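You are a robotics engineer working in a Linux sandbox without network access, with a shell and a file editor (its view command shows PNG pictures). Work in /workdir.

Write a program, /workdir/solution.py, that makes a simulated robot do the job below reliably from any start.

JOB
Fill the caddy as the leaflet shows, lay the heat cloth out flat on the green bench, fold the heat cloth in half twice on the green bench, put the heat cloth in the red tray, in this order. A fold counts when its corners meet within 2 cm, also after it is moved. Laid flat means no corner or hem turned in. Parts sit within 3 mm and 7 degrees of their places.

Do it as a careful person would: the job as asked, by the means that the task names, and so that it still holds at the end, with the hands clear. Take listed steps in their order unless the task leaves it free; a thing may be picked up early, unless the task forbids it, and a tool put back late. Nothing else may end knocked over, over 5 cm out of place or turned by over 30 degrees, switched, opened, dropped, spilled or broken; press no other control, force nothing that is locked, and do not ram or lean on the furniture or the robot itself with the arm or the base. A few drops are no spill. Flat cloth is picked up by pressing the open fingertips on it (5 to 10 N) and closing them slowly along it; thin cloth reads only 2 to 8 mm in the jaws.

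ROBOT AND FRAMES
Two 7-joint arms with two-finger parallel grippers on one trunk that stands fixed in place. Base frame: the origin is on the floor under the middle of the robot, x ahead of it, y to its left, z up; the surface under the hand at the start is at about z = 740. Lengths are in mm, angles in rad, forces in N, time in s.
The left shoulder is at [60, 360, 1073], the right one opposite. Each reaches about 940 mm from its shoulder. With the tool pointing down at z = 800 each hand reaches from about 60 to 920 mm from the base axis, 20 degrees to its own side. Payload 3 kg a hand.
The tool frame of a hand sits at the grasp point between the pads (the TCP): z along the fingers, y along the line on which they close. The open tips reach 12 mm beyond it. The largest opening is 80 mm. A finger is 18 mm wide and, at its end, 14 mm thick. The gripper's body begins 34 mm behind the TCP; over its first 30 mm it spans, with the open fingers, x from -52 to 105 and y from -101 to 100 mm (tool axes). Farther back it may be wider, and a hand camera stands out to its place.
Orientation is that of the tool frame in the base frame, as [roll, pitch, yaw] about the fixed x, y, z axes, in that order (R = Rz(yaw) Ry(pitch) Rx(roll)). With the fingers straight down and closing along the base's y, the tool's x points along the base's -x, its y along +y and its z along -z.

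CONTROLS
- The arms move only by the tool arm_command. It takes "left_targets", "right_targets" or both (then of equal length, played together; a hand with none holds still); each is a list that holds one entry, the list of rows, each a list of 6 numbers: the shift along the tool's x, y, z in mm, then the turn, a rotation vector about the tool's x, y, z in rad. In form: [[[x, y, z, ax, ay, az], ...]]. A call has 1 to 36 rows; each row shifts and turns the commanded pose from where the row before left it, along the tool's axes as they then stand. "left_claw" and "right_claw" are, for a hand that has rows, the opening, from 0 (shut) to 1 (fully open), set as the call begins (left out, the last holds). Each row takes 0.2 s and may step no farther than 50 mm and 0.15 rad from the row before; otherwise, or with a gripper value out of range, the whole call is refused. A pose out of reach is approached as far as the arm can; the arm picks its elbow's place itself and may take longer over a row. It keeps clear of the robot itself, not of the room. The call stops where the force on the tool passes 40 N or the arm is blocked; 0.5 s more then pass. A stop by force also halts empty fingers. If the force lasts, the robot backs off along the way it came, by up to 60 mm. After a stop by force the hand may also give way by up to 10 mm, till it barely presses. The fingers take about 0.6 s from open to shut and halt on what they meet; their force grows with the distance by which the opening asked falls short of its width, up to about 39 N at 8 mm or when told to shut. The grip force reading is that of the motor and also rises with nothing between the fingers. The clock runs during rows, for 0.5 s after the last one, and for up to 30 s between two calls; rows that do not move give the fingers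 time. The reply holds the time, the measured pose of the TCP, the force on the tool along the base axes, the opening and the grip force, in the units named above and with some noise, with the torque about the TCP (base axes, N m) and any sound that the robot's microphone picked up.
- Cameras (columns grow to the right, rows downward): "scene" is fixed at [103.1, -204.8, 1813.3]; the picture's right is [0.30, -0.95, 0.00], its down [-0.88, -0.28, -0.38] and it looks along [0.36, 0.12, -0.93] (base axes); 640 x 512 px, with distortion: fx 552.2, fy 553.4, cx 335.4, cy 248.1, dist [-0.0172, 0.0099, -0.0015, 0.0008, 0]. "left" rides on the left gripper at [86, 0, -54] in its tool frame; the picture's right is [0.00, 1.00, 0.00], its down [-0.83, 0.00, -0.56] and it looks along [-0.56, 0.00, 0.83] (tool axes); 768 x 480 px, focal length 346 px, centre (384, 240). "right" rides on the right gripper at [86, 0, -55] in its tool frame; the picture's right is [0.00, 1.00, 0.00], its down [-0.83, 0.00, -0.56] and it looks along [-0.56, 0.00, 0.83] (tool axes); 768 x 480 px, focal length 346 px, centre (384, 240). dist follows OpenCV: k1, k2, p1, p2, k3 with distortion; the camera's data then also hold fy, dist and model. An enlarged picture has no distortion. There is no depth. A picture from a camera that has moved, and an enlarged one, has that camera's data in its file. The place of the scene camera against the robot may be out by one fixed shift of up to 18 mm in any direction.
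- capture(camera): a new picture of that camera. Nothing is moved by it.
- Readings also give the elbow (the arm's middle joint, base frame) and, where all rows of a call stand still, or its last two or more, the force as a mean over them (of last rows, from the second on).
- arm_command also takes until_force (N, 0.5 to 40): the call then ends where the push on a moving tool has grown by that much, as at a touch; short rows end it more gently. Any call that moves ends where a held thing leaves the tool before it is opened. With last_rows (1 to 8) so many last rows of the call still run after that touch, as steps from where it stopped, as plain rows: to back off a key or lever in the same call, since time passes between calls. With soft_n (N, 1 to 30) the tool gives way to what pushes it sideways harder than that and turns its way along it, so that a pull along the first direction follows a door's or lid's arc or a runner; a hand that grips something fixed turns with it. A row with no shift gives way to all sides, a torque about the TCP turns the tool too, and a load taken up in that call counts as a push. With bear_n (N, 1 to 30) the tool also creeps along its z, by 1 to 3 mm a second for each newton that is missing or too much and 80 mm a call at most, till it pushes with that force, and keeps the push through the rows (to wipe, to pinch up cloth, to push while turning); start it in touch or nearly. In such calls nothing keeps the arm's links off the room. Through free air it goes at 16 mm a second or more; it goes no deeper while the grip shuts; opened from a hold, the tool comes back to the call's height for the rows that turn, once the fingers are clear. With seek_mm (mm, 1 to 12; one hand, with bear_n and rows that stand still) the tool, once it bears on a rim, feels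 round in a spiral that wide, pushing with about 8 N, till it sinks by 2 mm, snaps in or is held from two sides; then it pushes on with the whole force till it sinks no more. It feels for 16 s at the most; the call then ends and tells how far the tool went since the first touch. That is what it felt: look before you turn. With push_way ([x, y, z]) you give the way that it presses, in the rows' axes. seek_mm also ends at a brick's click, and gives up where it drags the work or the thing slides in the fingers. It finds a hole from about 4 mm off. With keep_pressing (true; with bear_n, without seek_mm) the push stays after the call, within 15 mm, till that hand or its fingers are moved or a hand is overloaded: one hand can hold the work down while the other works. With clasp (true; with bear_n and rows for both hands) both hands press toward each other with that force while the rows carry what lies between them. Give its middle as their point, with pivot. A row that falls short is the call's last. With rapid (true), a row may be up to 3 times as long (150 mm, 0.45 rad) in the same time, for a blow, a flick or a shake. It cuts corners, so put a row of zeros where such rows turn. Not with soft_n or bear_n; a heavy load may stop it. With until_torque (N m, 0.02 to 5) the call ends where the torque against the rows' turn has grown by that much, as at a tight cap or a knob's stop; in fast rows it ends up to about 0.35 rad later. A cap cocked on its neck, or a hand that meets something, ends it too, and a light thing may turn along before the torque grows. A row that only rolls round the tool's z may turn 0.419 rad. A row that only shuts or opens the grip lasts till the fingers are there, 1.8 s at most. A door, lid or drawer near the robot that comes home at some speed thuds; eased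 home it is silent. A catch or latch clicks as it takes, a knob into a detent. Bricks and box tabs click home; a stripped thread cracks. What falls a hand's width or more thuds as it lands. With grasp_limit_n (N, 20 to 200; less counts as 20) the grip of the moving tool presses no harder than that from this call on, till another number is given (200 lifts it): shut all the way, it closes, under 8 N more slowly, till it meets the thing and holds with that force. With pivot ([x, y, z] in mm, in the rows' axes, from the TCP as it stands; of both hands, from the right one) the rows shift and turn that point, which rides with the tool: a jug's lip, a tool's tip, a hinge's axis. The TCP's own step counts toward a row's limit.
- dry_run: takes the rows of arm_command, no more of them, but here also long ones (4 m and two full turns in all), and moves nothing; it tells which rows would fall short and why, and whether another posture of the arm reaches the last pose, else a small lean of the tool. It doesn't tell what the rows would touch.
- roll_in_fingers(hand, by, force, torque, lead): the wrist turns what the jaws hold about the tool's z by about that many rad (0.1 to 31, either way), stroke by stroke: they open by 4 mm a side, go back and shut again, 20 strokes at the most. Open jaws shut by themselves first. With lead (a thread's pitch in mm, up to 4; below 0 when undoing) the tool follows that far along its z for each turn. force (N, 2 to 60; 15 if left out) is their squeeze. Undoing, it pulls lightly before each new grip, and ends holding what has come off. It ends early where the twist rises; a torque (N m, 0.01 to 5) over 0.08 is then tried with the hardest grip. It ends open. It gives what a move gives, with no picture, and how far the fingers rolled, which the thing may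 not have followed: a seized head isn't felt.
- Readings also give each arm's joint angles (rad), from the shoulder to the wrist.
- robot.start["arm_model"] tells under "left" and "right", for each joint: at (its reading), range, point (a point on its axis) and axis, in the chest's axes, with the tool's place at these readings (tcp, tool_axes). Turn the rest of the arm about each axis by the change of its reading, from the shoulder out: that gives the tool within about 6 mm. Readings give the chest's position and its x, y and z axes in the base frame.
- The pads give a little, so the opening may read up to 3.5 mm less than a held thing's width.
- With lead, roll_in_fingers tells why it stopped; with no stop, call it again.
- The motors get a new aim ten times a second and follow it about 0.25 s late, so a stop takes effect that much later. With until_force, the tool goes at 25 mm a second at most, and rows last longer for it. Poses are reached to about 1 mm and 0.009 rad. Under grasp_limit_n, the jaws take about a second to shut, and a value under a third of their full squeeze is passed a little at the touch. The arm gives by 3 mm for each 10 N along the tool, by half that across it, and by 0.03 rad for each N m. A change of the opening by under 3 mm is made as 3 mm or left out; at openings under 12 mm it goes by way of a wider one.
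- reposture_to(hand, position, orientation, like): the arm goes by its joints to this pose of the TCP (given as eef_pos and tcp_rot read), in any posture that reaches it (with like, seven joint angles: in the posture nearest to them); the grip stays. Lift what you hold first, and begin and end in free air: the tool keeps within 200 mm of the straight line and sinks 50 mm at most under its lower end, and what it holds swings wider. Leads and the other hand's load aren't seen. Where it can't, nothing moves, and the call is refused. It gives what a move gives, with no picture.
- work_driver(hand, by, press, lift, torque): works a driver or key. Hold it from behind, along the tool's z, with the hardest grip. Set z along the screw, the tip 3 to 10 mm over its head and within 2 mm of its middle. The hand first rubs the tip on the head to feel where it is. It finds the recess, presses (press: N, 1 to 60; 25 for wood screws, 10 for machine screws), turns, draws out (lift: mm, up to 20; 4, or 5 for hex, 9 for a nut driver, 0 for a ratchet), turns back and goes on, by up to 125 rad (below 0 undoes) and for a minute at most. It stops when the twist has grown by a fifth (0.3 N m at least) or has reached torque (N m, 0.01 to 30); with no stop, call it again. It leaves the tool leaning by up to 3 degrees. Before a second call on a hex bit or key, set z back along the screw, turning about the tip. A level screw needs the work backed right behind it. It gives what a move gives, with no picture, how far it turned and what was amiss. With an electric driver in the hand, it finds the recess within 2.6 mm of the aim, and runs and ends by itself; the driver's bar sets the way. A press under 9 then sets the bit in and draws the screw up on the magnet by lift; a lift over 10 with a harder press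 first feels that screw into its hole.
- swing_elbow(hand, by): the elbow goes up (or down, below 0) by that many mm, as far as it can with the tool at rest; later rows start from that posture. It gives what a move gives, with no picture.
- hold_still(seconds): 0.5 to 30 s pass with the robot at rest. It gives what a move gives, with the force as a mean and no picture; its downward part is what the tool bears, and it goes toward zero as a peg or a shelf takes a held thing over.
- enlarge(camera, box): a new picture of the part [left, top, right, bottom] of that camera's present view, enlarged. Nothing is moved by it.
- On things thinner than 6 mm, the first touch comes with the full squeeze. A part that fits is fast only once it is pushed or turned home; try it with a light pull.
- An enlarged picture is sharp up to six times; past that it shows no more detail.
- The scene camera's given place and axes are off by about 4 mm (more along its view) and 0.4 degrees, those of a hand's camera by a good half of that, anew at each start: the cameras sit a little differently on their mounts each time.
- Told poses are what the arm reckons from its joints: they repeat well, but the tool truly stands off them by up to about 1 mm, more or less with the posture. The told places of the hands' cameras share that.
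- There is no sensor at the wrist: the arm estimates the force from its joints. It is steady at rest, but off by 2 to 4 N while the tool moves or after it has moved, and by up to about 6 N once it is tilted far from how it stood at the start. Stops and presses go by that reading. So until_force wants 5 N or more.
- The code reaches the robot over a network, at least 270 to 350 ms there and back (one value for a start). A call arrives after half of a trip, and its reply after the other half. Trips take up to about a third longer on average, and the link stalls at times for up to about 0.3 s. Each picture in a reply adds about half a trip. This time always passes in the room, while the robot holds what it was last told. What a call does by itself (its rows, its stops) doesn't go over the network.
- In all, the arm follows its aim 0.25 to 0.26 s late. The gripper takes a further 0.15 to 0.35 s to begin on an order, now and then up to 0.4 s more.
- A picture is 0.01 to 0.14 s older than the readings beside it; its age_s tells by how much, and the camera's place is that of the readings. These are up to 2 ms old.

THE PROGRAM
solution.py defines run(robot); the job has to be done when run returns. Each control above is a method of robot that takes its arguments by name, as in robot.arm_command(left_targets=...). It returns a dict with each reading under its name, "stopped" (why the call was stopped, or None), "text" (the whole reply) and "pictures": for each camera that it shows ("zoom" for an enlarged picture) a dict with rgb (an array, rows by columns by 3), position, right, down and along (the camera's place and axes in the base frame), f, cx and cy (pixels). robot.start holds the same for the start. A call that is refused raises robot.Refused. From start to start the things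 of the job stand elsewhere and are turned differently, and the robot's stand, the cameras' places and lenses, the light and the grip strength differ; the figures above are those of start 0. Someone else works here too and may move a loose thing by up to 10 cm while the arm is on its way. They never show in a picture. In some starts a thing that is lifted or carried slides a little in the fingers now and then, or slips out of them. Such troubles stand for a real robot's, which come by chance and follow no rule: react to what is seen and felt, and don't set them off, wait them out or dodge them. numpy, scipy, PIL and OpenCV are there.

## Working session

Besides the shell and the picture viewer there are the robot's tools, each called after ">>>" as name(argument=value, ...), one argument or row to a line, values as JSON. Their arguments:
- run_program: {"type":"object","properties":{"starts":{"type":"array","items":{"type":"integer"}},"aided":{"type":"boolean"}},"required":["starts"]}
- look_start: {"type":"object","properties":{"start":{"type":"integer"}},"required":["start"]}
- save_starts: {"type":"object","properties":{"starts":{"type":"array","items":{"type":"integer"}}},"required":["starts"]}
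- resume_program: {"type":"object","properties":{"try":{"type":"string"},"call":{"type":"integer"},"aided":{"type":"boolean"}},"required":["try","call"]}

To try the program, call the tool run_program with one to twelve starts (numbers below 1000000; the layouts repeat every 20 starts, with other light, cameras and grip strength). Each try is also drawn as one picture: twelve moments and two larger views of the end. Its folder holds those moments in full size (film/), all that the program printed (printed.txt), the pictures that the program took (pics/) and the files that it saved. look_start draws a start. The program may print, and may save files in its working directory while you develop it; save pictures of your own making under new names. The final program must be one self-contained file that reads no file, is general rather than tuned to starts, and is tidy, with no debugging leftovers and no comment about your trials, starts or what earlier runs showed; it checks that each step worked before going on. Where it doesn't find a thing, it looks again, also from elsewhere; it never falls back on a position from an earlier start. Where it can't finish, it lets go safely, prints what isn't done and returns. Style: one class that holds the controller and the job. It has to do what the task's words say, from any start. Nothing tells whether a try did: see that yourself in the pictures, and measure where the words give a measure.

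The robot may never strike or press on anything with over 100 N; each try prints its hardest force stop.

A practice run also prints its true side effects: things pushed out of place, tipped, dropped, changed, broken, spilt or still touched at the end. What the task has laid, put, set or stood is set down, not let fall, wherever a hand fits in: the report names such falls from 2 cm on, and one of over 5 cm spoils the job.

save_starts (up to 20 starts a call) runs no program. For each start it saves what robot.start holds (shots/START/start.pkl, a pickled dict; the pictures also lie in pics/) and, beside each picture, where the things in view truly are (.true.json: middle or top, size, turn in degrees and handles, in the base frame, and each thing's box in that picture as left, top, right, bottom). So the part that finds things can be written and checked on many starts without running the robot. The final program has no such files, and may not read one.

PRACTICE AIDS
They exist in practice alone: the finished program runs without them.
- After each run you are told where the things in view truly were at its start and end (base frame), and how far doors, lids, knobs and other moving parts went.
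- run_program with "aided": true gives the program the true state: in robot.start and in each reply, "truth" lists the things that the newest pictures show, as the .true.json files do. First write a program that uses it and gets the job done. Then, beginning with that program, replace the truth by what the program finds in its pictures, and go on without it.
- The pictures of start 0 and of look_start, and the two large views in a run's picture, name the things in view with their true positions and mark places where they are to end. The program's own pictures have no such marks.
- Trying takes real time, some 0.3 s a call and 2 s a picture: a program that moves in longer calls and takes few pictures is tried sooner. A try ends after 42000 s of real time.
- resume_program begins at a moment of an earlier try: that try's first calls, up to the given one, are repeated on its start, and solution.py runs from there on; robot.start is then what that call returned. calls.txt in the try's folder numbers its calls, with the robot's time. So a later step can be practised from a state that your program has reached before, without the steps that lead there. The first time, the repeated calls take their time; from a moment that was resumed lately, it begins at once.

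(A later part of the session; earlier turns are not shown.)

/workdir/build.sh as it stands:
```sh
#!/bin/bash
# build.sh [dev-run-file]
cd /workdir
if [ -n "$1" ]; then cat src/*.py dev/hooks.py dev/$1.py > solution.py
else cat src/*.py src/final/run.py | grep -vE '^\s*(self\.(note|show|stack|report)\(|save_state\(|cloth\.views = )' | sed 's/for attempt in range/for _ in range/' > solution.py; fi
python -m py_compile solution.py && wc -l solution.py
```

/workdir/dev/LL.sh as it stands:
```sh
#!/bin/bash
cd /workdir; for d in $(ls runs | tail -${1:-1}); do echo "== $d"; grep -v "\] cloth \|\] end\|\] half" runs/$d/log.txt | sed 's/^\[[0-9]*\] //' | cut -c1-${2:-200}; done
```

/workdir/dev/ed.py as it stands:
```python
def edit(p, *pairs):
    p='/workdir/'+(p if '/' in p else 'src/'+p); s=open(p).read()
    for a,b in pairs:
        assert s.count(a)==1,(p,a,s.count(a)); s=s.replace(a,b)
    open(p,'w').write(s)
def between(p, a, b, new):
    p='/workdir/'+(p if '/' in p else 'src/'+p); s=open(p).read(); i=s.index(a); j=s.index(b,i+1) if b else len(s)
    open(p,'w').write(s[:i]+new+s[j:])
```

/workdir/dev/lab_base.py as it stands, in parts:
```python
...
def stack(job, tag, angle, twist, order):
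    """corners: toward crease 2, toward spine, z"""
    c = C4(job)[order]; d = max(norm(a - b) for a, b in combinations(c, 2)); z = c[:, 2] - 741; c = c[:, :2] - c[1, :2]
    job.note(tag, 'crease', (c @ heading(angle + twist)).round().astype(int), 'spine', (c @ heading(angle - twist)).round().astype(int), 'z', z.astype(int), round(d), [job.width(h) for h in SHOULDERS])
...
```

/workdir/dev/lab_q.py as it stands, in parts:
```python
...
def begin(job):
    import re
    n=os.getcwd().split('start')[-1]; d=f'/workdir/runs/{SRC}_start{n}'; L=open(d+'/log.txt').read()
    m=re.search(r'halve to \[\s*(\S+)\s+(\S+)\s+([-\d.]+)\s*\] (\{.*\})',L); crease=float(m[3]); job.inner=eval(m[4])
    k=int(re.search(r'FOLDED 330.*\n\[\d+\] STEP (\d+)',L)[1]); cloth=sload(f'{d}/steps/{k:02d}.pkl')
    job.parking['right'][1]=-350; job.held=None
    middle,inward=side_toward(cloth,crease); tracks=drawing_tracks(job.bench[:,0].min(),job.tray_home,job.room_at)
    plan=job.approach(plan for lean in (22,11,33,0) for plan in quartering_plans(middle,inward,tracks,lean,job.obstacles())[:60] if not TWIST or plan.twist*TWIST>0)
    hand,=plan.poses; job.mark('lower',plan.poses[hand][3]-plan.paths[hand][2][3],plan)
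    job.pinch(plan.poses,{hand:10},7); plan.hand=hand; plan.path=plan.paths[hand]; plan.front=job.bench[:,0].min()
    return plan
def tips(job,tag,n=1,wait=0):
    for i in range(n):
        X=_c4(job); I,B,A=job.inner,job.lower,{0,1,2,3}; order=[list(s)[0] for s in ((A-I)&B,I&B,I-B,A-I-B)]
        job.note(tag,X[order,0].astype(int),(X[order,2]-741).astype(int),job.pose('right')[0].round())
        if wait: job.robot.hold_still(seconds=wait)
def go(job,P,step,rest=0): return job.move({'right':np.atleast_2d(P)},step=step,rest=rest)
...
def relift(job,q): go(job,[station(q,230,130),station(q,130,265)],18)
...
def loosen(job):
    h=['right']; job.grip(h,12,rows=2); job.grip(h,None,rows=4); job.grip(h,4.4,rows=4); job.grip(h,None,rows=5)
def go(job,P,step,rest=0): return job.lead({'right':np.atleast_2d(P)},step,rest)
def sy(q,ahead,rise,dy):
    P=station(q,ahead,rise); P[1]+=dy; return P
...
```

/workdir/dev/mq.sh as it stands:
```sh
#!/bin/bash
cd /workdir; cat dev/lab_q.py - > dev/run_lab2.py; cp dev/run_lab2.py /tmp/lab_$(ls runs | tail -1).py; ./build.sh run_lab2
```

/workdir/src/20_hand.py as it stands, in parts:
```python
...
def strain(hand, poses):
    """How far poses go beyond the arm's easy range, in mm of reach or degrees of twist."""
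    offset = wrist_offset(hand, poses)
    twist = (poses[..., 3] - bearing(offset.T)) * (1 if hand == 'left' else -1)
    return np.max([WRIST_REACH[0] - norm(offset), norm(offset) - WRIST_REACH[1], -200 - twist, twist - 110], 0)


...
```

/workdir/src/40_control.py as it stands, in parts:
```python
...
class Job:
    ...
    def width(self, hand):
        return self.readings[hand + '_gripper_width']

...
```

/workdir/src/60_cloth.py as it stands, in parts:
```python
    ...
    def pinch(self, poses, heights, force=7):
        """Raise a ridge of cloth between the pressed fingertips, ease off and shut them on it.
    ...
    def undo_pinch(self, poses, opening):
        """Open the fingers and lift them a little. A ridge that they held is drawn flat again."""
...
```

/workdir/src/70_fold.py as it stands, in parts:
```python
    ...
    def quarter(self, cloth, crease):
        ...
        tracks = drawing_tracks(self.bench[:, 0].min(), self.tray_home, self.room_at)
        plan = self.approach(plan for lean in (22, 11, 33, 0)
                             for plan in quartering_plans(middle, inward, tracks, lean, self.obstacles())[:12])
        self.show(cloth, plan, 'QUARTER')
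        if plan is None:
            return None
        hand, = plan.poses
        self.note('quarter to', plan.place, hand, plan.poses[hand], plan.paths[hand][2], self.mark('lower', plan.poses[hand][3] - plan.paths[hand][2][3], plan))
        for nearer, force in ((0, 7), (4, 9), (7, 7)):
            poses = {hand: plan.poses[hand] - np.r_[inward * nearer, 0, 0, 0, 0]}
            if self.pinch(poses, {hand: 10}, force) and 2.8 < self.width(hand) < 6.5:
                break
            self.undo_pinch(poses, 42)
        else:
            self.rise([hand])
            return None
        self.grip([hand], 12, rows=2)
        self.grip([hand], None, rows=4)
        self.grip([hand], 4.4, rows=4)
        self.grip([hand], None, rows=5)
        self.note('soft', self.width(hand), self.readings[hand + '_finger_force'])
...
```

```bash
cd /workdir; python - <<'E'
import sys; sys.path.insert(0,'dev')
from ed import *
edit('dev/lab_q.py',("    job.pinch(plan.poses,{hand:10},7); plan.hand","""    for nearer, force in ((0, 7), (4, 9), (7, 7)):
        poses = {hand: plan.poses[hand] - np.r_[inward * nearer, 0, 0, 0, 0]}
        if job.pinch(poses, {hand: 10}, force) and 2.8 < job.width(hand) < 6.5: break
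        job.undo_pinch(poses, 42)
    plan.hand"""))
E
cat >> dev/lab_q.py <<'E'
def oblique(job,q,length=160,last=290):
    s=np.sign(q.twist); S=[(30,265),(30,228),(10,204),(-30,194),(10,175),(-20,160),(20,145),(-20,130),(20,115),(-20,100),(15,80),(0,31)]
    for off in range(0,400,10):
        P=np.array([sy(q,-30+a,r,off-s*length) for a,r in S])
        if strain('right',P).max()<0: break
    job.note('off',off,q.twist,P[0].round())
    go(job,P[0],25,5); job.stack(q.paths,3)
    go(job,P[1:5],10); tips(job,'in'); go(job,P[5:],14,2); job.stack(q.paths,3)
    go(job,[sy(q,-15,16,off-s*length),sy(q,20,16,off-s*length),sy(q,140,16,off),sy(q,last,16,off)],16); job.stack(q.paths,18)
E
dev/mq.sh <<'E'
TWIST=1
def exp(job,q):
    loosen(job); go(job,q.path[:2],15); oblique(job,q); relift(job,q); oblique(job,q)
E
```

```text
2442 solution.py
```

>>> resume_program(
  try="133_start247",
  call=348,
  aided=true,
)

```text
start 247: the program ran to its end; ended at 906 s after 38 calls; force stops 0; side effects: kit tray was pushed out of place; heat cloth is still touched; picture: runs/138_start247/film.png
truly, at the start (base frame, mm): wooden caddy middle [425.0, 160.0, 757.0], turned -64.0 degrees; green stringer tube middle [485.0, 374.0, 797.0], turned -62.0 degrees; red stringer tube middle [593.0, 285.0, 797.0], turned -114.0 degrees; blue stringer tube middle [574.0, 229.0, 797.0], turned -60.0 degrees; black stringer tube middle [553.0, 113.0, 797.0], turned -92.0 degrees; short candle middle [424.0, 359.0, 779.0], turned -79.0 degrees; short candle middle [279.0, 314.0, 779.0], turned -125.0 degrees; candle block middle [618.0, 75.0, 765.0], turned 82.0 degrees; glue bottle middle [507.0, 304.0, 784.0], turned 15.0 degrees; heat cloth middle [498.0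, -114.0, 763.0], its own corners [[503.0, -33.0, 741.0], [423.0, -134.0, 741.0], [492.0, -257.0, 741.0], [569.0, -38.0, 741.0]], 26% lying open; green bench top [570.0, -57.0, 740.0], turned 90.0 degrees; kit tray top [440.0, -435.0, 744.0], turned -90.0 degrees; leaflet middle [774.0, 292.0, 873.0], turned -85.0 degrees; red tray middle [440.0, -435.0, 755.0], turned -90.0 degrees
truly, at the end (base frame, mm): wooden caddy middle [422.0, 163.0, 757.0], turned -65.0 degrees; green stringer tube middle [474.0, 118.0, 805.0], turned -63.0 degrees; red stringer tube middle [421.0, 233.0, 805.0], turned -114.0 degrees; blue stringer tube middle [456.0, 156.0, 805.0], turned -60.0 degrees; black stringer tube middle [438.0, 194.0, 805.0], turned -93.0 degrees; short candle middle [388.0, 169.0, 787.0], turned -119.0 degrees; short candle middle [371.0, 206.0, 787.0], turned 141.0 degrees; candle block middle [404.0, 135.0, 773.0], turned 115.0 degrees; glue bottle middle [422.0, 98.0, 792.0], turned 15.0 degrees; heat cloth middle [418.0, -27.0, 748.0], its own corners [[311.0, -13.0, 741.0], [313.0, -28.0, 753.0], [307.0, -27.0, 750.0], [314.0, -10.0, 757.0]], 23% lying open; green bench top [570.0, -57.0, 740.0], turned 90.0 degrees; leaflet middle [774.0, 292.0, 873.0], turned -85.0 degrees
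```

>>> resume_program(
  try="133_start243",
  call=562,
  aided=true,
)

```text
start 243: the program ran to its end; ended at 1531 s after 36 calls; force stops 0; side effects: kit tray was pushed out of place; heat cloth is still touched; picture: runs/139_start243/film.png
truly, at the start (base frame, mm): wooden caddy middle [455.0, 296.0, 757.0], turned -107.0 degrees; green stringer tube middle [437.0, 440.0, 797.0], turned -109.0 degrees; red stringer tube middle [579.0, 364.0, 797.0], turned -104.0 degrees; blue stringer tube middle [564.0, 216.0, 797.0], turned -107.0 degrees; black stringer tube middle [669.0, 171.0, 797.0], turned -62.0 degrees; short candle middle [345.0, 414.0, 779.0], turned -54.0 degrees; short candle middle [426.0, 501.0, 779.0], turned -60.0 degrees; candle block middle [261.0, 315.0, 765.0], turned -32.0 degrees; glue bottle middle [310.0, 159.0, 784.0], turned 168.0 degrees; heat cloth middle [496.0, 13.0, 762.0], its own corners [[455.0, 98.0, 749.0], [431.0, -33.0, 743.0], [518.0, -133.0, 741.0], [519.0, 81.0, 741.0]], 29% lying open; green bench top [570.0, 43.0, 740.0], turned 90.0 degrees; kit tray top [440.0, -335.0, 744.0], turned -90.0 degrees; leaflet middle [713.0, 423.0, 873.0], turned -91.0 degrees; red tray middle [440.0, -335.0, 755.0], turned -90.0 degrees
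truly, at the end (base frame, mm): wooden caddy middle [457.0, 299.0, 757.0], turned -108.0 degrees; green stringer tube middle [463.0, 231.0, 805.0], turned -112.0 degrees; red stringer tube middle [503.0, 351.0, 805.0], turned -107.0 degrees; blue stringer tube middle [477.0, 271.0, 805.0], turned -110.0 degrees; black stringer tube middle [489.0, 311.0, 805.0], turned -66.0 degrees; short candle middle [449.0, 365.0, 787.0], turned 25.0 degrees; short candle middle [437.0, 326.0, 787.0], turned -95.0 degrees; candle block middle [424.0, 291.0, 773.0], turned -108.0 degrees; glue bottle middle [413.0, 251.0, 792.0], turned 151.0 degrees; heat cloth middle [413.0, 55.0, 744.0], its own corners [[305.0, 51.0, 756.0], [304.0, 42.0, 747.0], [300.0, 52.0, 747.0], [299.0, 58.0, 744.0]], 27% lying open; green bench top [570.0, 43.0, 740.0], turned 90.0 degrees; leaflet middle [713.0, 423.0, 873.0], turned -91.0 degrees
```

```bash
cd /workdir && dev/LL.sh 2
```

```text
== 138_start247
pinch [('right', (757.7), 4.1, 26.2)]
off 20 45.0 [ 220. -167. 1016.   90.   23.    0.]
stack hang [-16   0   6 -15] [8 0 0 6] [56 51 47 57] 30 4.4 [28. 22.  8. -2.]
in [216 209 200 193] [-35 -38 -42 -32] 201.0
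stack hang [ -8   0   8 -11] [ 4  0 -1  6] [-179 -182 -187 -178] 26 4.4 [18.  8. -2. -4.]
move (['stopped in row 10 (right hand): the held thing left the tool; the commanded pose is now the measured one'], [('right', ([ 284., -109.,  768.,   90.,   23.,    0.]), ([510.,  -7., 767.,  90.,  
move ('ELBOW', [('right', ([  75.,  -37., 1121.]), ([510.,  -8., 767.,  90.,  23.,  -0.]))])
stack drawn [13  0 10  8] [-17   0  -1  -6] [0 5 3 6] 22 5.2 
move (['stopped in row 5 (right hand): the held thing left the tool; the commanded pose is now the measured one'], [('right', ([478., -18., 828.,  90.,  23.,   0.]), ([ 350.,  -27., 1016.,   90.,   23
off 20 45.0 [ 220. -167. 1016.   90.   23.    0.]
stack hang [ -7   0   4 -11] [ 4  0 -1  1] [50 48 46 55] 30 4.8 [ 20.  -2.  -5. -10.]
in [220 200 192 186] [-30 -40 -42 -33] 199.0
stack hang [-9  0  6 -8] [ 4  0 -4 -2] [-182 -186 -188 -179] 33 4.8 [ 18.  -3.  -9. -14.]
stack drawn [ 4  0 17 13] [  0   0  -7 -12] [ 0 16  9 12] 20 4.8 
== 139_start243
pinch [('right', (758.0), 4.0, 25.3)]
off 0 45.0 [ 220.  -88. 1016.   90.   23.    0.]
stack hang [-18   0  -6 -11] [ 6  0 -4 -4] [54 46 53 56] 32 5.0 [-17. -20. -34. -47.]
in [191 189 175 161] [-36 -45 -38  -9] 200.0
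stack hang [-20   0  -6 -16] [10  0 -3  2] [-184 -191 -185 -181] 39 5.0 [  3.  -3. -12. -35.]
stack drawn [-4  0  1 -5] [ 6  0 -5 -2] [ 2  7  7 19] 19 5.0 
off 0 45.0 [ 220.  -88. 1016.   90.   23.    0.]
stack hang [-13   0  -5 -18] [ 7  0 -5  0] [47 43 50 56] 35 4.8 [-19. -19. -32. -49.]
in [176 176 162 149] [-43 -45 -39   0] 200.0
stack hang [ -13    0    4 -137] [   8    0  -11 -143] [-187 -190 -185    8] 209 4.8 [ 32.  30.  10. -36.]
stack drawn [-4  0  4 -3] [  5   0 -10  -4] [ 3  6  6 15] 17 4.8 
```

```bash
cd /workdir && ls && wc -l src/*.py final/*.py && cat build.sh && cat src/35_cloth_plans.py
```

```text
__pycache__
bak
build.sh
data
dev
pics
runs
shots
solution.py
src
start0
v
   501 src/10_vision.py
   165 src/20_hand.py
   216 src/30_cloth_vision.py
   361 src/35_cloth_plans.py
   180 src/40_control.py
   323 src/50_caddy.py
   280 src/60_cloth.py
   197 src/70_fold.py
  2223 totalwc: 'final/*.py': No such file or directory
```

```bash
cd /workdir && cat src/70_fold.py
```

```text
    # ------------------------------------------------------------ folding the cloth

    def lead(self, paths, step, rest):
        """Lead the held cloth along paths. False if it was lost or the way was barred.

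        A light grip may be reported as lost while the cloth is still between the fingers; then the move goes on.
        """
        for _ in range(20):
            rows = self.steps(paths, step)
            if not all(map(self.has_cloth, paths)):
                break
            if self.move(paths, step=step, rest=rest):
                return True
            stop = re.search(r'row (\d+).*left the tool', self.readings['stopped'] or '')
            if not stop:
                break
            paths = dict(zip(paths, rows[min(int(stop[1]), len(rows) - 1):].swapaxes(0, 1)))
        return False

    def lay_folded(self, paths, legs):
        """Lead the held cloth along paths, in legs of (poses, step, rest). False if it was lost or the way was barred."""
        first = 0
        for count, step, rest in legs:
            if not self.lead({hand: path[first:first + count] for hand, path in paths.items()}, step, rest):
                self.put_cloth_down()
                return False
            first += count
            self.stack(paths, first)
        return True

    def halve(self, cloth):
        """Make the first fold: lift the cloth by its middle line and lay the hanging halves down together.

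        Gives the pose at which it was laid, which points at the crease. None if it failed.
        """
        hands = list(SHOULDERS)
        plan = self.approach(halving_plans(find_middles(cloth)[0], self.free_room, self.obstacles()))
        self.show(cloth, plan, 'HALVE')
        if plan is None:
            self.relay(cloth, find_holds(cloth))
            return None
        self.note('halve to', plan.place, self.mark('inner', plan.below))
        if len(self.pinch(plan.poses, dict.fromkeys(hands, 4))) < 2:
            self.undo_pinch(plan.poses, 45)
            self.rise(hands)
            self.move(plan.back)
            return None
        if not self.lay_folded(plan.paths, ((1, 15, 0), (2, 25, 4), (2, 35, 0), (2, 18, 0))):
            return None
        self.grip(hands, 30, rows=2)
        self.move({hand: path[7] for hand, path in plan.paths.items()}, step=5)
        self.grip(hands, 0, rows=2)
        self.move({hand: path[8:] for hand, path in plan.paths.items()}, step=3)
        self.note('ironed', self.truth(), [self.width(h) for h in hands])
        self.release(hands, 14)
        return plan.place

    def quarter(self, cloth, crease):
        """Make the second fold, with one hand at the first crease, where a pinch takes both layers.

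        The grip is light, so that the layers can settle on each other.
        It ends beside the tray's own place and points at it. Gives the plan, or None if it failed.
        """
        middle, inward = side_toward(cloth, crease)
        tracks = drawing_tracks(self.bench[:, 0].min(), self.tray_home, self.room_at)
        plan = self.approach(plan for lean in (22, 11, 33, 0)
                             for plan in quartering_plans(middle, inward, tracks, lean, self.obstacles())[:12])
        self.show(cloth, plan, 'QUARTER')
        if plan is None:
            return None
        hand, = plan.poses
        self.note('quarter to', plan.place, hand, plan.poses[hand], plan.paths[hand][2], self.mark('lower', plan.poses[hand][3] - plan.paths[hand][2][3], plan))
        for nearer, force in ((0, 7), (4, 9), (7, 7)):
            poses = {hand: plan.poses[hand] - np.r_[inward * nearer, 0, 0, 0, 0]}
            if self.pinch(poses, {hand: 10}, force) and 2.8 < self.width(hand) < 6.5:
                break
            self.undo_pinch(poses, 42)
        else:
            self.rise([hand])
            return None
        self.grip([hand], 12, rows=2)
        self.grip([hand], None, rows=4)
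        self.grip([hand], 4.4, rows=4)
        self.grip([hand], None, rows=5)
        self.note('soft', self.width(hand), self.readings[hand + '_finger_force'])
        if not self.lay_folded(plan.paths, ((2, 15, 0), (1, 25, 6), (13, 12, 0), (2, 18, 0), (8, 14, 0), (5, 4, 3))):
            return None
        self.release([hand], 18)
        self.note('quartered', self.truth())
        return plan

    def stow(self, cloth, angle, twist):
        """Take the folded cloth by the fin at its closed corner, and draw it over the rim into the tray.

        First the tray is brought back, as far as it leaves room for the fingers.
        Gives the pose at which the cloth should then lie, which points at the closed corner.
        """
        corners = fit_quadrangle(cloth.outline)
        corner, outward = corners[(corners @ heading(angle)).argmax()], -side_toward(cloth, angle + twist)[1]
        angle = bearing(outward) - twist
        foot = corner - heading(angle - twist) * 19 - outward * 14
        self.note('fin', foot, 'corner', corner, 'angle', angle)
        self.slide_tray(np.clip(self.tray_home[1] + 128 - min(corner[1], foot[1] + 46 * outward[1]), 0, 52))
        plan = self.approach(stowing_plans(foot, outward, angle, self.tray))
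        self.show(cloth, plan, 'STOW')
        if plan is None:
            return np.append(cloth.centre, angle)
        pose, path = plan.poses['right'], plan.paths['right']
        if self.move({'right': pose + (0, 0, 25, 0, 0, 0)}, step=20) and self.move({'right': pose}, step=5, rest=2):
            for opening, back in ((24, 5), (13, 10)):
                self.move({'right': pose - np.r_[outward * back, 0, 0, 0, 0]}, step=3, opening=opening, rest=1)
            self.move({'right': plan.grip}, step=3, rest=1)
            self.shut(['right'])
            self.note('fin held', self.width('right'), self.truth())
        if self.has_cloth('right') and self.width('right') > 2.8:
            if self.move({'right': path[:-1]}, step=16) and self.has_cloth('right'):
                self.move({'right': path[-1]}, step=6, rest=1)
        self.note('drawn', self.width('right'), self.truth(), path[-1])
        end = self.pose('right')
        angle += end[3] - plan.grip[3]
        self.release(['right'], 18)
        return np.append(end[:2] - heading(angle) * 95, angle)

    def slide_tray(self, aside):
        """Push the tray with the open fingers, till it stands so far to the right of its own place.

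        They push its left wall, or, for a short way back, its right one from outside.
        """
        for _ in range(3):
            shift = turned(self.tray_home[:2] - (0, aside) - self.tray[:2], -self.tray[2])[1]
            if abs(shift) < 9:
                return
            way, wall = np.sign(shift), -113 if shift > 0 and self.tray[1] > self.tray_home[1] - 65 else 113
            start, end, clear = (tool_pose(placed((0, wall - 11 * way + y), self.tray), BENCH + 26, self.tray[2] + 90)
                                 for y in (-14 * way, shift, shift - 8 * way))
            self.park('left')
            self.reach('right', raised(start, 830), 950, 70)
            if self.move({'right': start}, step=5, until_force=10):
                self.move({'right': [end, clear]}, step=8)
            self.rise(['right'])
            self.see_tray()
            self.note('tray', self.tray, self.tray_home, aside)

    def make_room(self):
        """Slide the tray aside for a while, and choose where to spread the cloth."""
        self.slide_tray(90)
        self.square = work_square(self.free_room, self.obstacles())
        self.note('square', self.square, self.tray)

    def fold_and_stow(self, cloth):
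        """Fold the flat cloth twice and put it in the tray. False as soon as a step has gone wrong."""
        place = self.halve(cloth)
        if place is None:
            return False
        cloth = self.see_cloth(place[:2])
        self.report(cloth, CLOTH, place[2])
        plan = is_folded(cloth, CLOTH, place[2], slack=5) and self.quarter(cloth, place[2])
        if plan:
            place = plan.place
            for last in (False, False, True):
                cloth = self.see_cloth(place[:2])
                self.report(cloth, CLOTH / 2, place[2])
                if not is_folded(cloth, CLOTH / 2, place[2]):
                    break
                if np.abs(turned(cloth.outline - self.tray[:2], -self.tray[2])).max() < 118:
                    return True
                if not last:
                    place = self.stow(cloth, place[2], plan.twist)
        self.unfold(place, 20 if plan else 50)
        return False

    def tidy_cloth(self):
        """Spread the cloth, fold it twice and put it in the tray. After a mishap, spread it anew."""
        self.see_tray()
        for hand in SHOULDERS:
            self.align_camera(hand)
        self.see_tray()
        self.tray_home = self.tray
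        self.make_room()
        for attempt in range(8):
            self.note('ATTEMPT', attempt)
            cloth = self.spread_cloth()
            save_state(self)
            if self.fold_and_stow(cloth):
                return
        raise Unfinished('the cloth is not folded and in the tray')

    def clear_hands(self):
        """Set down whatever is still held, bring the tray back to its place, and take the hands away."""
        if self.square is not None:
            self.put_cloth_down()
            self.slide_tray(0)
        elif self.held and self.holds(self.held):
            self.set_down(self.held, self.pose('left')[4])
        for hand in SHOULDERS:
            self.park(hand)
```

```bash
cd /workdir && cat build.sh; cat src/35_cloth_plans.py; ls src src/final dev
```

```text
#!/bin/bash
# build.sh [dev-run-file]
cd /workdir
if [ -n "$1" ]; then cat src/*.py dev/hooks.py dev/$1.py > solution.py
else cat src/*.py src/final/run.py | grep -vE '^\s*(self\.(note|show|stack|report)\(|save_state\(|cloth\.views = )' | sed 's/for attempt in range/for _ in range/' > solution.py; fi
python -m py_compile solution.py && wc -l solution.py


# ---------------------------------------------------------------- planning for the cloth
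# A pinch has a place, an opening, and the direction along which it raises a ridge of cloth.

FINGERTIP = np.array([0.0, 0.0, 12.0])
HANG = 1120.0   # height from which the cloth hangs free
INSET = 15.0    # how far from a side of the cloth the fingers take it
STAND = 160.0   # x of the front of the robot's own stand


def hem_pinch(cloth, hold, side):
    """The pinch that takes a hold by its hem ahead (side 1) or back (-1). It is worth more on flat cloth.

    One fingertip stands on the bench, and the other draws the hem up against it.
    """
    hem = hold.hems[int(side < 0)]
    inward = across(hem) * side
    place = hold.place + hem * (hold.angle < 125) * (INSET + max(90 - hold.angle, 0) / 3)
    edge = (cloth.outline - place) @ np.transpose([hem, inward])
    place = place + inward * (15 + 22 * hold.deep + edge[(np.abs(edge) < (11, 6)).all(1), 1].min(initial=0))
    under = place + grid((-7, -7), (8, 30), 7).reshape(-1, 2) @ [hem, inward]
    heights = np.where(value_at(cloth, cloth.mask, under) > 0.5, value_at(cloth, cloth.heights, under), 25)
    return Record(place=place, along=bearing(hem), opening=39, roll=0.0 if hold.deep else 2.0 * side, kind='corner' if hold.angle < 125 else 'hem',
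                  worth=hold.worth * np.interp(np.percentile(heights, 70), (5, 12, 25), (1, 0.7, 0.3)))


def hand_points(pose):
    """Points on the bulky parts of a hand."""
    body = [(x, y, -z) for x in (-27, 27) for y in range(-100, 101, 25) for z in (35, 100)]
    rest = [(x, 0, -z) for x in (-52, 106) for z in (48, 100)] + [(*point, -180) for point in ring(58, 12)[0]]
    return pose[:3] + orientation(pose).apply(body + rest)


def hands_apart(rows):
    """Whether the hands keep clear of each other in each row of their poses."""
    return all(clearance(one, 80, hand_points(other))[0] > 18 for row in rows for one, other in combinations(row, 2))


def bench_poses(hand, place, yaw, roll, opening, points, liked=0.0):
    """The poses with the fingertips on the bench that are in reach and clear, with their costs.

    The best, with room and near the pitch that is liked, come first.
    """
    poses = np.array([
        pose_with(FINGERTIP, at(place, BENCH + np.abs(np.sin(np.radians([pitch, roll]))) @ (9, opening / 2 + 12)),
                  tool_pose(place, 0, yaw, pitch, roll)) for pitch in (0, -8, 8, -16, 16, -24, 24, 32)])
    poses = poses[np.maximum(strain(hand, poses), strain(hand, raised(poses, 900))) < 0]
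    rooms = clearance(poses, opening, points[norm(points[:, :2] - place) < 300], closing=True) if len(poses) else []
    return sorted(((pose, 0.25 * abs(pose[4] - liked) + 0.7 * max(15 - room, 0))
                   for pose, room in zip(poses, rooms) if room > 5), key=lambda each: each[1])


def bench_pose(*arguments):
    """The best of these poses, or None, with its cost."""
    return next(iter(bench_poses(*arguments)), (None, np.inf))


def air_pose(hand, place, height, yaw, wish=(0, 0)):
    """A pose in the air, with its pitch and roll as near to a wish as the arm's reach allows."""
    leans = sorted(product(range(-40, 41, 10), repeat=2), key=lambda lean: np.hypot(*lean))
    poses = np.array([tool_pose(place, height, yaw, *np.add(wish, lean)) for lean in leans])
    return poses[np.maximum(strain(hand, poses), 0).argmin()]


def room_along(path, opening, points):
    """How near the hand comes to any of the points on its way through the poses."""
    return clearance(np.linspace(path[:-1], path[1:], 8).reshape(-1, 6), opening, points).min()


def laying_path(hand, place, yaw, back, height, points, pitch=0.0):
    """The slanting way on which a hand lays hanging cloth down at a place, or None if it has no room."""
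    for end, _ in bench_poses(hand, place, yaw, 0, 40, points, pitch):
        path = np.array([air_pose(hand, place + back * share, 765 + (height - 765) * share, yaw, end[4:])
                         for share in (1, 0.75, 0.5, 0.25)]
                        + [end + np.r_[10 * unit(back), 13, 0, 0, 0], end + (0, 0, 5, 0, 0, 0)])
        if room_along(np.vstack([path, raised(end, 900)]), 36, points) > 10:
            return path
    return None


def facing(station):
    """The poses of hands that face each other at a station: (x, y, height, direction, distance).

    When they are close together, their wrists lean apart.
    """
    x, y, height, angle, span = station
    lean = (np.interp(span, (170, 260), (-12, 0)), 0)
    return {hand: air_pose(hand, (x, y) - heading(angle + yaw) * span / 2, height, angle + yaw, lean)
            for hand, yaw in OUTWARD.items()}


def station_of(poses):
    left, right = poses['left'], poses['right']
    return np.r_[(left + right)[:3] / 2, wrap(bearing(left - right) - 90), norm((left - right)[:2])]


def swinging_paths(poses, stations):
    """The ways of both hands from their poses through stations. They come to face each other by the first."""
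    stations = np.vstack([station_of(poses), stations])
    paths = {hand: [pose] for hand, pose in poses.items()}
    for index, (start, end) in enumerate(zip(stations, stations[1:])):
        count = int(max(norm(end[:3] - start[:3]) / 90, abs(end[3] - start[3]) / 15)) + 1
        for share in np.arange(1, count + 1) / count:
            for hand, pose in facing(start + (end - start) * share).items():
                if index == 0:
                    pose[3:] += (1 - share) * (poses[hand] - facing(start)[hand])[3:]
                paths[hand].append(pose)
    return {hand: np.array(path) for hand, path in paths.items()}


def lifting_paths(poses, square):
    """The ways on which one or both hands lift the cloth from their pinches, till it hangs over the work square."""
    poses = {hand: raised(pose, max(pose[2], 860)) for hand, pose in poses.items()}
    if len(poses) == 1:
        return {hand: np.array([pose, air_pose(hand, (pose[:2] + square[:2]) / 2, 1100, pose[3]),
                                air_pose(hand, square[:2], 1200, square[2])]) for hand, pose in poses.items()}
    *middle, _, angle, span = station_of(poses)
    span = min(span, max(span - 20, 150))
    return swinging_paths(poses, [(*(middle + square[:2]) / 2, 1050, angle, span), (*square[:2], HANG, square[2], span)])


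def pinch_plans(pinches, points):
    """Ways to make one or two pinches, best first: the pose of each hand, its pinch, and a cost."""
    plans = []
    for hands in (['left', 'right'], ['right', 'left']):
        held = dict(zip(hands, pinches))
        if len(held) == 2 and unit(held['left'].place - held['right'].place)[1] < -0.1:
            continue
        options = []
        for hand, pinch in held.items():
            other = held.get(OTHER[hand])
            line = bearing(other.place - pinch.place) if other else pinch.along
            natural = OUTWARD[hand] + wrap(line - OUTWARD[hand]) + wrap(pinch.along - line)
            options.append([
                [(pose, cost + 0.08 * abs(turn) * bool(other) + 4 * (wrap(line - OUTWARD[hand] + 20) / 90) ** 2)
                 for pose, cost in bench_poses(hand, pinch.place, natural + turn, pinch.roll * (-1 if turn else 1),
                                               pinch.opening, points)] for turn in (0, -180, 180)])
        for leans in product(*options):
            for choice in sorted(product(*leans), key=lambda choice: sum(cost for _, cost in choice)):
                poses, costs = zip(*choice)
                if len(poses) == 1 or clearance(poses[0], 80, hand_points(poses[1]))[0] > 20:
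                    plans.append(Record(poses=dict(zip(hands, poses)), pinches=held, cost=sum(costs)))
                    break
    return sorted(plans, key=lambda plan: plan.cost)


def spreading_plans(cloth, holds, square, points):
    """Ways to take the cloth by two holds that seem to be on one hem, or else by one hold, best first."""
    firsts, seconds = ([(hold, hem_pinch(cloth, hold, side)) for hold in holds] for side in (1, -1))
    choices = [(pinch.worth - 1, [pinch]) for _, pinch in firsts + seconds]
    for (first, one), (second, other) in product(firsts, seconds):
        hem, span = (second.along - first.along) % (2.0 * len(cloth.outline)), norm(second.place - first.place)
        if hem < CLOTH + 50 and norm(other.place - one.place) > 135:
            choices.append((one.worth + other.worth + np.interp(hem / span, (1.3, 1.8), (0.8, 0))
                            + np.interp(span, (150, 230, 305, 318, 342, 360), (0, 0.2, 0.25, 0.45, 0.45, -0.4)), [one, other]))
    choices.sort(key=lambda choice: -choice[0])
    for first in range(0, len(choices), 8):
        plans = [(plan.cost - 70 * worth, plan) for worth, pinches in choices[first:first + 8]
                 for plan in pinch_plans(pinches, points)[:3]]
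        for _, plan in sorted(plans, key=lambda each: each[0])[:6]:
            yield Record(**vars(plan), paths=lifting_paths(plan.poses, square))


def pat(ahead, rise):
    """Stations (ahead, rise) at which shut fingertips come down gently to a rise and stay there a while."""
    return [(ahead, rise + more) for more in (2, 1, 0, 0, 0)]


def track(place, way, stations):
    """The points, with their heights over the bench, of stations (ahead, rise) from a place on."""
    return np.array([np.r_[place + way * ahead, rise] for ahead, rise in stations])


def stroking(flaw):
    """The track of shut fingertips that opens what is turned in on top: a light stroke that lingers on its crease."""
    creases = [spot for spot in (-24, -15, -6, 3, 12) if min(flaw.lack, 20) - 30 < spot < flaw.lack - 3]
    pats = [station for spot in creases for station in pat(spot, 1.4) + [(spot, 3.4)]]
    return track(flaw.place, flaw.way, [(-flaw.lack - 30, 3.4)] + pats + [(flaw.lack + 14, 3.4)])


def pressing(flaw):
    """The track of shut fingertips that draws out a tent or a pleat, which would roll under if stroked.

    The ridge of a tent is first pressed inward and down.
    """
    if flaw.lack >= 20:
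        return track(flaw.place, flaw.way, [(-20, 12)] + pat(-20, 0.5) + [(min(flaw.lack, 40) - 18, 0.5)])
    ridge, height = min(1.2 * flaw.lack - 18, 0), max(flaw.height, 8)
    return track(flaw.place, flaw.way, [(ridge, height + 6), (ridge - 1, height), (0.3 * ridge - 12, 0.55 * height)]
                 + pat(-17, 0.7) + [(flaw.lack * share - 17, 0.9) for share in (0.25, 0.5, 0.75, 1, 1, 1)])


def rubbing_plans(cloth, spots, way, points):
    """Ways to lead shut fingertips along a track, best first. Where it can, the other hand pins the cloth."""
    inside = cloth.cells[grown(cloth.mask, -20)]
    pins = [(inside[norm(inside - spots[0, :2] + turned(way, turn) * distance).argmin()], abs(turn) / 5)
            for turn, distance in product((0, -35, 35), (170, 230))]
    plans = []
    for pin, cost in pins + [(None, 100)]:
        tips = [Record(place=spot, along=bearing(way * side), opening=0, roll=0.0, kind='rub')
                for spot, side in ((spots[-1, :2], -1), (pin, 1)) if spot is not None]
        for plan in pinch_plans(tips, points)[:3]:
            plan.hand, *others = plan.poses
            plan.track = plan.poses[plan.hand] + np.pad(spots - at(spots[-1], 0), ((0, 0), (0, 3)))
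            start = plan.poses[plan.hand] = plan.track[0] + (0, 0, 1.2, 0, 0, 0)
            plan.cost += cost
            if clearance(start, 0, points)[0] > 5 and all(
                    clearance(start, 0, hand_points(plan.poses[other]))[0] > 20 for other in others):
                plans.append(plan)
    return sorted(plans, key=lambda plan: plan.cost)


def halving_paths(poses, place):
    """Each hand's way to lift the cloth, lay it at a pose, and press the new crease forward and flat.

    The way down is shallow at first, so that the hems trail, and then drags the layers no more.
    """
    stations = [(-240, 196), (-240, 171), (-82, 110), (-38, 60), (-7, 20), (0, 7),
                (2, 26), (4, 18), (11, 13), (16, 8), (19, 2), (19, 2), (19, 2), (19, 9)]
    left, right = poses['left'], poses['right']
    middle, turn = (left + right)[:2] / 2, wrap(place[2] + 90 - bearing(left - right), 180)
    return {hand: np.array([pose + (0, 0, 196, 0, 0, 0)] + [
        np.r_[placed((65 + ahead, 0), place) + turned(pose[:2] - middle, turn), pose[2:] + (rise, turn, 0, 0)]
        for ahead, rise in stations]) for hand, pose in poses.items()}


def ridge_pinch(middle, inward):
    """The pinch that raises a ridge square to a hem."""
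    return Record(place=middle + inward * INSET, along=bearing(inward), kind='fold', opening=45, roll=0.0)


def halving_plans(middles, room_at, points):
    """Ways to pinch both ends of a middle line of the flat cloth and lay it folded at a place, best first."""
    area = np.vstack([ring(1.0, 40, square=True)[0], (0, 0)]) * (CLOTH / 4 + 45, CLOTH / 2) - (45, 0)
    plans = [plan for ends in (middles[::2], middles[1::2])
             for plan in pinch_plans([ridge_pinch(end, unit(other - end)) for end, other in (ends, ends[::-1])], points)]
    for plan in sorted(plans, key=lambda plan: plan.cost):
        facing_angle = bearing(plan.poses['left'] - plan.poses['right']) - 90
        angles = facing_angle + np.add.outer((0, -20, 20, -45, 45, -70, 70, 90), (0, 180)).ravel()
        ways = ((place, halving_paths(plan.poses, place)) for place in resting_places(room_at, area, angles, (500, -70)))
        free = ((place, paths) for place, paths in ways if all(
            strain(hand, path).max() < 0 and room_along(path[2:7], 40, points) > 10 for hand, path in paths.items()))
        for place, paths in islice(free, 4):
            turn = wrap(place[2] - facing_angle, 180)
            yield Record(**vars(plan), place=place, paths=paths, turn=turn, below=place[2] - turn)


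def drawing_tracks(front, tray, room_at):
    """Tracks (x, y, rise, turn) that draw a hanging cloth up over the bench's front edge, best first.

    Where the gap between bench and stand is narrow, they sway on the way down, so that no layer stays on an edge.
    They go on across the bench, and turn right till the cloth that trails behind points at the tray.
    """
    start, skew, radius, tracks = max(front - 60, (front + STAND) / 2), -55, 183, []
    sways = np.resize([30, -30], 12) * (front - STAND < 100)
    descent = [(0, 265), *zip(sways, range(225, 60, -14)), (0, 31), (15, 16)]
    for (beside, turn), run in product(((400, 70), (370, 70), (345, 65), (330, 60), (315, 55), (300, 50)), (325, 295, 265)):
        lane, turns = tray[1] + beside, np.linspace(0, -turn, 8)
        arc = (front + run, lane) + radius * across(heading(skew + turns) - heading(skew))
        track = np.vstack([[(start + ahead, lane, rise, 0) for ahead, rise in descent],
                           np.column_stack([arc, 16 + 0 * turns, turns]), np.r_[arc[-1] + heading(-turn) * 12, 12, -turn]])
        room = room_at(grid((front + 40, lane), (front + 260, lane + 125), 20)).min()
        tracks.append((max(10 - room, 0) - 0.05 * beside - 0.5 * turn - 0.3 * run, track))
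    return sorted(tracks, key=lambda each: each[0])


def quartering_plans(middle, inward, tracks, lean, points):
    """Ways to take a halved cloth by the middle of its crease and lead it along one of the tracks, best first.

    The hand begins with a lean away from the cloth, and turns by 45 degrees as it rises. So the cloth hangs flat,
    folded again, with all its corners lowest. Drawn over an edge, its layers stay taut and do not shift on each other.
    At last the hand turns back, which bends the held end of the new crease up into a fin.
    """
    bends = [(0, 11.4, 0.25), (0, 10.4, 0.5), (0, 9.4, 0.75), (0, 8.4, 1), (-3, 7.4, 1)]
    spot, plans = middle + inward * 17, []
    for hand, side, turns in product(SHOULDERS, (1, -1), (-360, 0, 360)):
        pinch = pose_with(FINGERTIP, at(spot, BENCH + 3.4), tool_pose(spot, 0, bearing(inward * side) + turns, -lean * side))
        lift = pinch + [np.r_[inward * 30, 120, 0, 10 * side, 0], np.r_[inward * 140, 265, 0, 45 * side, 0]]
        if strain(hand, np.vstack([pinch, raised(pinch, 900), lift])).max() > 0 or clearance(pinch, 42, points)[0] < 8:
            continue
        for (cost, track), yaw in product(tracks, (-270, -90, 90, 270)):
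            end, angle, twist = track[-1, :2], track[-1, 3], 45 * side * np.sin(np.radians(yaw))
            lay = [pose_with(FINGERTIP, at(place, BENCH + rise), tool_pose(place, 0, yaw + turn, (45 - lean) * side))
                   for *place, rise, turn in track]
            bend = [pose_with(FINGERTIP, at(end + heading(angle + twist) * ahead, BENCH + rise),
                              lay[-1] + np.r_[0, 0, 0, twist, -45 * side, 0] * share) for ahead, rise, share in bends]
            slack = -strain(hand, np.vstack([pinch, lift, lay, bend])).max()
            if slack > 0 and room_along(np.array(lay + bend[1::3]), 30, points) > 10:
                plans.append(Record(poses={hand: pinch}, paths={hand: np.vstack([lift, lay, bend])}, twist=twist,
                                    pinches={hand: Record(place=spot, along=bearing(inward), opening=42)},
                                    place=np.r_[end - heading(angle) * 88, angle],
                                    cost=cost + abs(yaw - pinch[3]) / 20 - min(slack, 60) / 2))
    return sorted(plans, key=lambda plan: plan.cost)


def stowing_path(grip, angle, tray):
    """The way on which a hand draws the folded cloth, whose diagonal has an angle, square into the tray.

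    The cloth trails like a cart, and the hand turns with it. It never hangs, so its layers stay together.
    """
    knots = np.repeat(grip[:2] + grid((-240, -240), (241, 241), 20).reshape(-1, 2), 4, 0)
    corners = tray[2] + np.resize([-135, -45, 45, 135], len(knots))
    shares = np.linspace(0, 1, 21)[:, None, None]
    points = (1 - shares) ** 2 * grip[:2] + 2 * shares * (1 - shares) * knots + shares ** 2 * (tray[:2] + heading(corners) * 80)
    steps, turns, skews = np.diff(points, axis=0), [0 * corners], []
    for step in steps:
        skews.append(wrap(bearing(step.T) - angle - turns[-1]))
        turns.append(turns[-1] + np.degrees(np.sin(np.radians(skews[-1])) * norm(step) / 150))
    rises = np.minimum(3 + norm(points - grip[:2]), 60)
    paths = grip + np.dstack([points - grip[:2], rises, turns, 0 * points])
    costs = (np.abs(wrap(angle + turns[-1] - corners)) + 0.15 * np.abs(skews).max(0) + 0.02 * norm(steps).sum(0)
             + np.maximum(strain('right', paths.reshape(-1, 6)), 0).reshape(rises.shape).max(0))
    path = paths[1:, costs.argmin()]
    return np.vstack([path, path[-1] + np.r_[heading(corners[costs.argmin()]) * 22, -54, 0, 0, 0]])


def stowing_plans(foot, outward, angle, tray):
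    """Ways for the right hand to take the folded cloth by a fin, and to draw it into the tray, best first."""
    plans = []
    for turn in range(-450, 451, 180):
        grip = tool_pose(foot, BENCH + 17.5, bearing(outward) + turn)
        start, path = grip + np.r_[outward * 12, -1.5, 0, 0, 0], stowing_path(grip, angle, tray)
        if clearance(start, 36, tray_points(tray))[0] > 2:
            plans.append(Record(poses={'right': start}, paths={'right': path}, grip=grip,
                                pinches={'right': Record(place=foot, along=bearing(outward) + 90, opening=36)},
                                cost=strain('right', path).max() + 0.3 * np.abs(path[:, 3] - 45).max()))
    return sorted(plans, key=lambda plan: plan.cost)[:2]


def resting_places(room_at, area, angles, wish):
    """Poses near a wish at which the points of an area have room, best first; early angles are liked better."""
    centres = grid((310, -330), (800, 200), 20).reshape(-1, 2)
    found = []
    for rank, angle in enumerate(angles):
        room = room_at(centres[:, None] + turned(area, angle)).min(1)
        costs = 0.1 * norm(centres - wish) + 2 * rank + np.interp(room, (-200, 15, 35, 70), (700, 40, 8, 0))
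        found += [(cost, np.append(centre, angle)) for cost, centre in zip(costs, centres)]
    return [pose for _, pose in sorted(found, key=lambda each: each[0])[:250]]


def work_square(room_at, points):
    """The pose at which the spread cloth has most room while both hands reach its corners."""
    centres = grid((330, -330), (800, 200), 10).reshape(-1, 2)
    area = np.vstack([ring(1.0, 56, square=True)[0], grid((-1, -1), (1.1, 1.1), 0.4).reshape(-1, 2)]) * CLOTH / 2
    spots = {hand: np.array([(-1, y), (1, y)]) * (CLOTH / 2 - INSET) for hand, y in (('left', 1), ('right', -1))}
    found = []
    for angle in range(-30, 31, 5):
        room = room_at(centres[:, None] + turned(area, angle)).min(1)
        cost = 0.2 * abs(angle) + np.interp(room, (-200, 15, 35, 70), (700, 25, 5, 0))
        for hand, corners in spots.items():
            level = norm(centres[:, None] + turned(corners, angle) - SHOULDERS[hand][:2])
            cost += 0.15 * np.maximum(level.max(1) - 680, 0) + 0.15 * np.maximum(350 - level.min(1), 0)
        found += [(cost[index], np.append(centres[index], angle)) for index in np.argsort(cost)[:40]]

    def full_cost(candidate):
        cost, pose = candidate
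        return cost + sum(min(bench_pose(hand, place, OUTWARD[hand] + pose[2], 0, 40, points)[1], 40)
                          for hand, corners in spots.items() for place in placed(corners, pose))

    return min(sorted(found, key=lambda candidate: candidate[0])[:200], key=full_cost)[1]
dev:
A1.py
EAR.py
EAR2.py
FL.py
G.py
H.py
HANG.py
INS.py
K.py
L.sh
L2.sh
L3.sh
LL.sh
LY.py
LY2.py
P1.py
P2.py
PAR.py
PW.py
Q.py
Q2.py
Q3.py
QC.py
RB.py
S.py
S2.sh
SC.py
TR.py
U.py
V.py
W.py
W.sh
W3.sh
X.sh
Z.py
__pycache__
data.py
ed.py
heaps.py
hooks.py
lab_base.py
lab_q.py
lay.py
layouts.pkl
lib.py
mk.sh
mont.py
mq.sh
params.txt
plotlay.py
pstat.py
run_all.py
run_caddy.py
run_drop.py
run_fold.py
run_force.py
run_hang.py
run_lab.py
run_lab0.py
run_lab2.py
run_look.py
run_mid.py
run_relays.py
run_resume.py
run_rev.py
run_rub.py
run_spread.py
run_sweep.py
run_sym.py
run_tent.py
run_wide.py
run_x.py
smoke.py
steps.py
tflaw.py
tholds.py
tlay.py
tlying.py
tmid.py
tparts.py
tplan.py
truth.py
tslip.py
tsurvey.py
tv.py
two.py
variants.txt

src:
10_vision.py
20_hand.py
30_cloth_vision.py
35_cloth_plans.py
40_control.py
50_caddy.py
60_cloth.py
70_fold.py
final

src/final:
run.py
```

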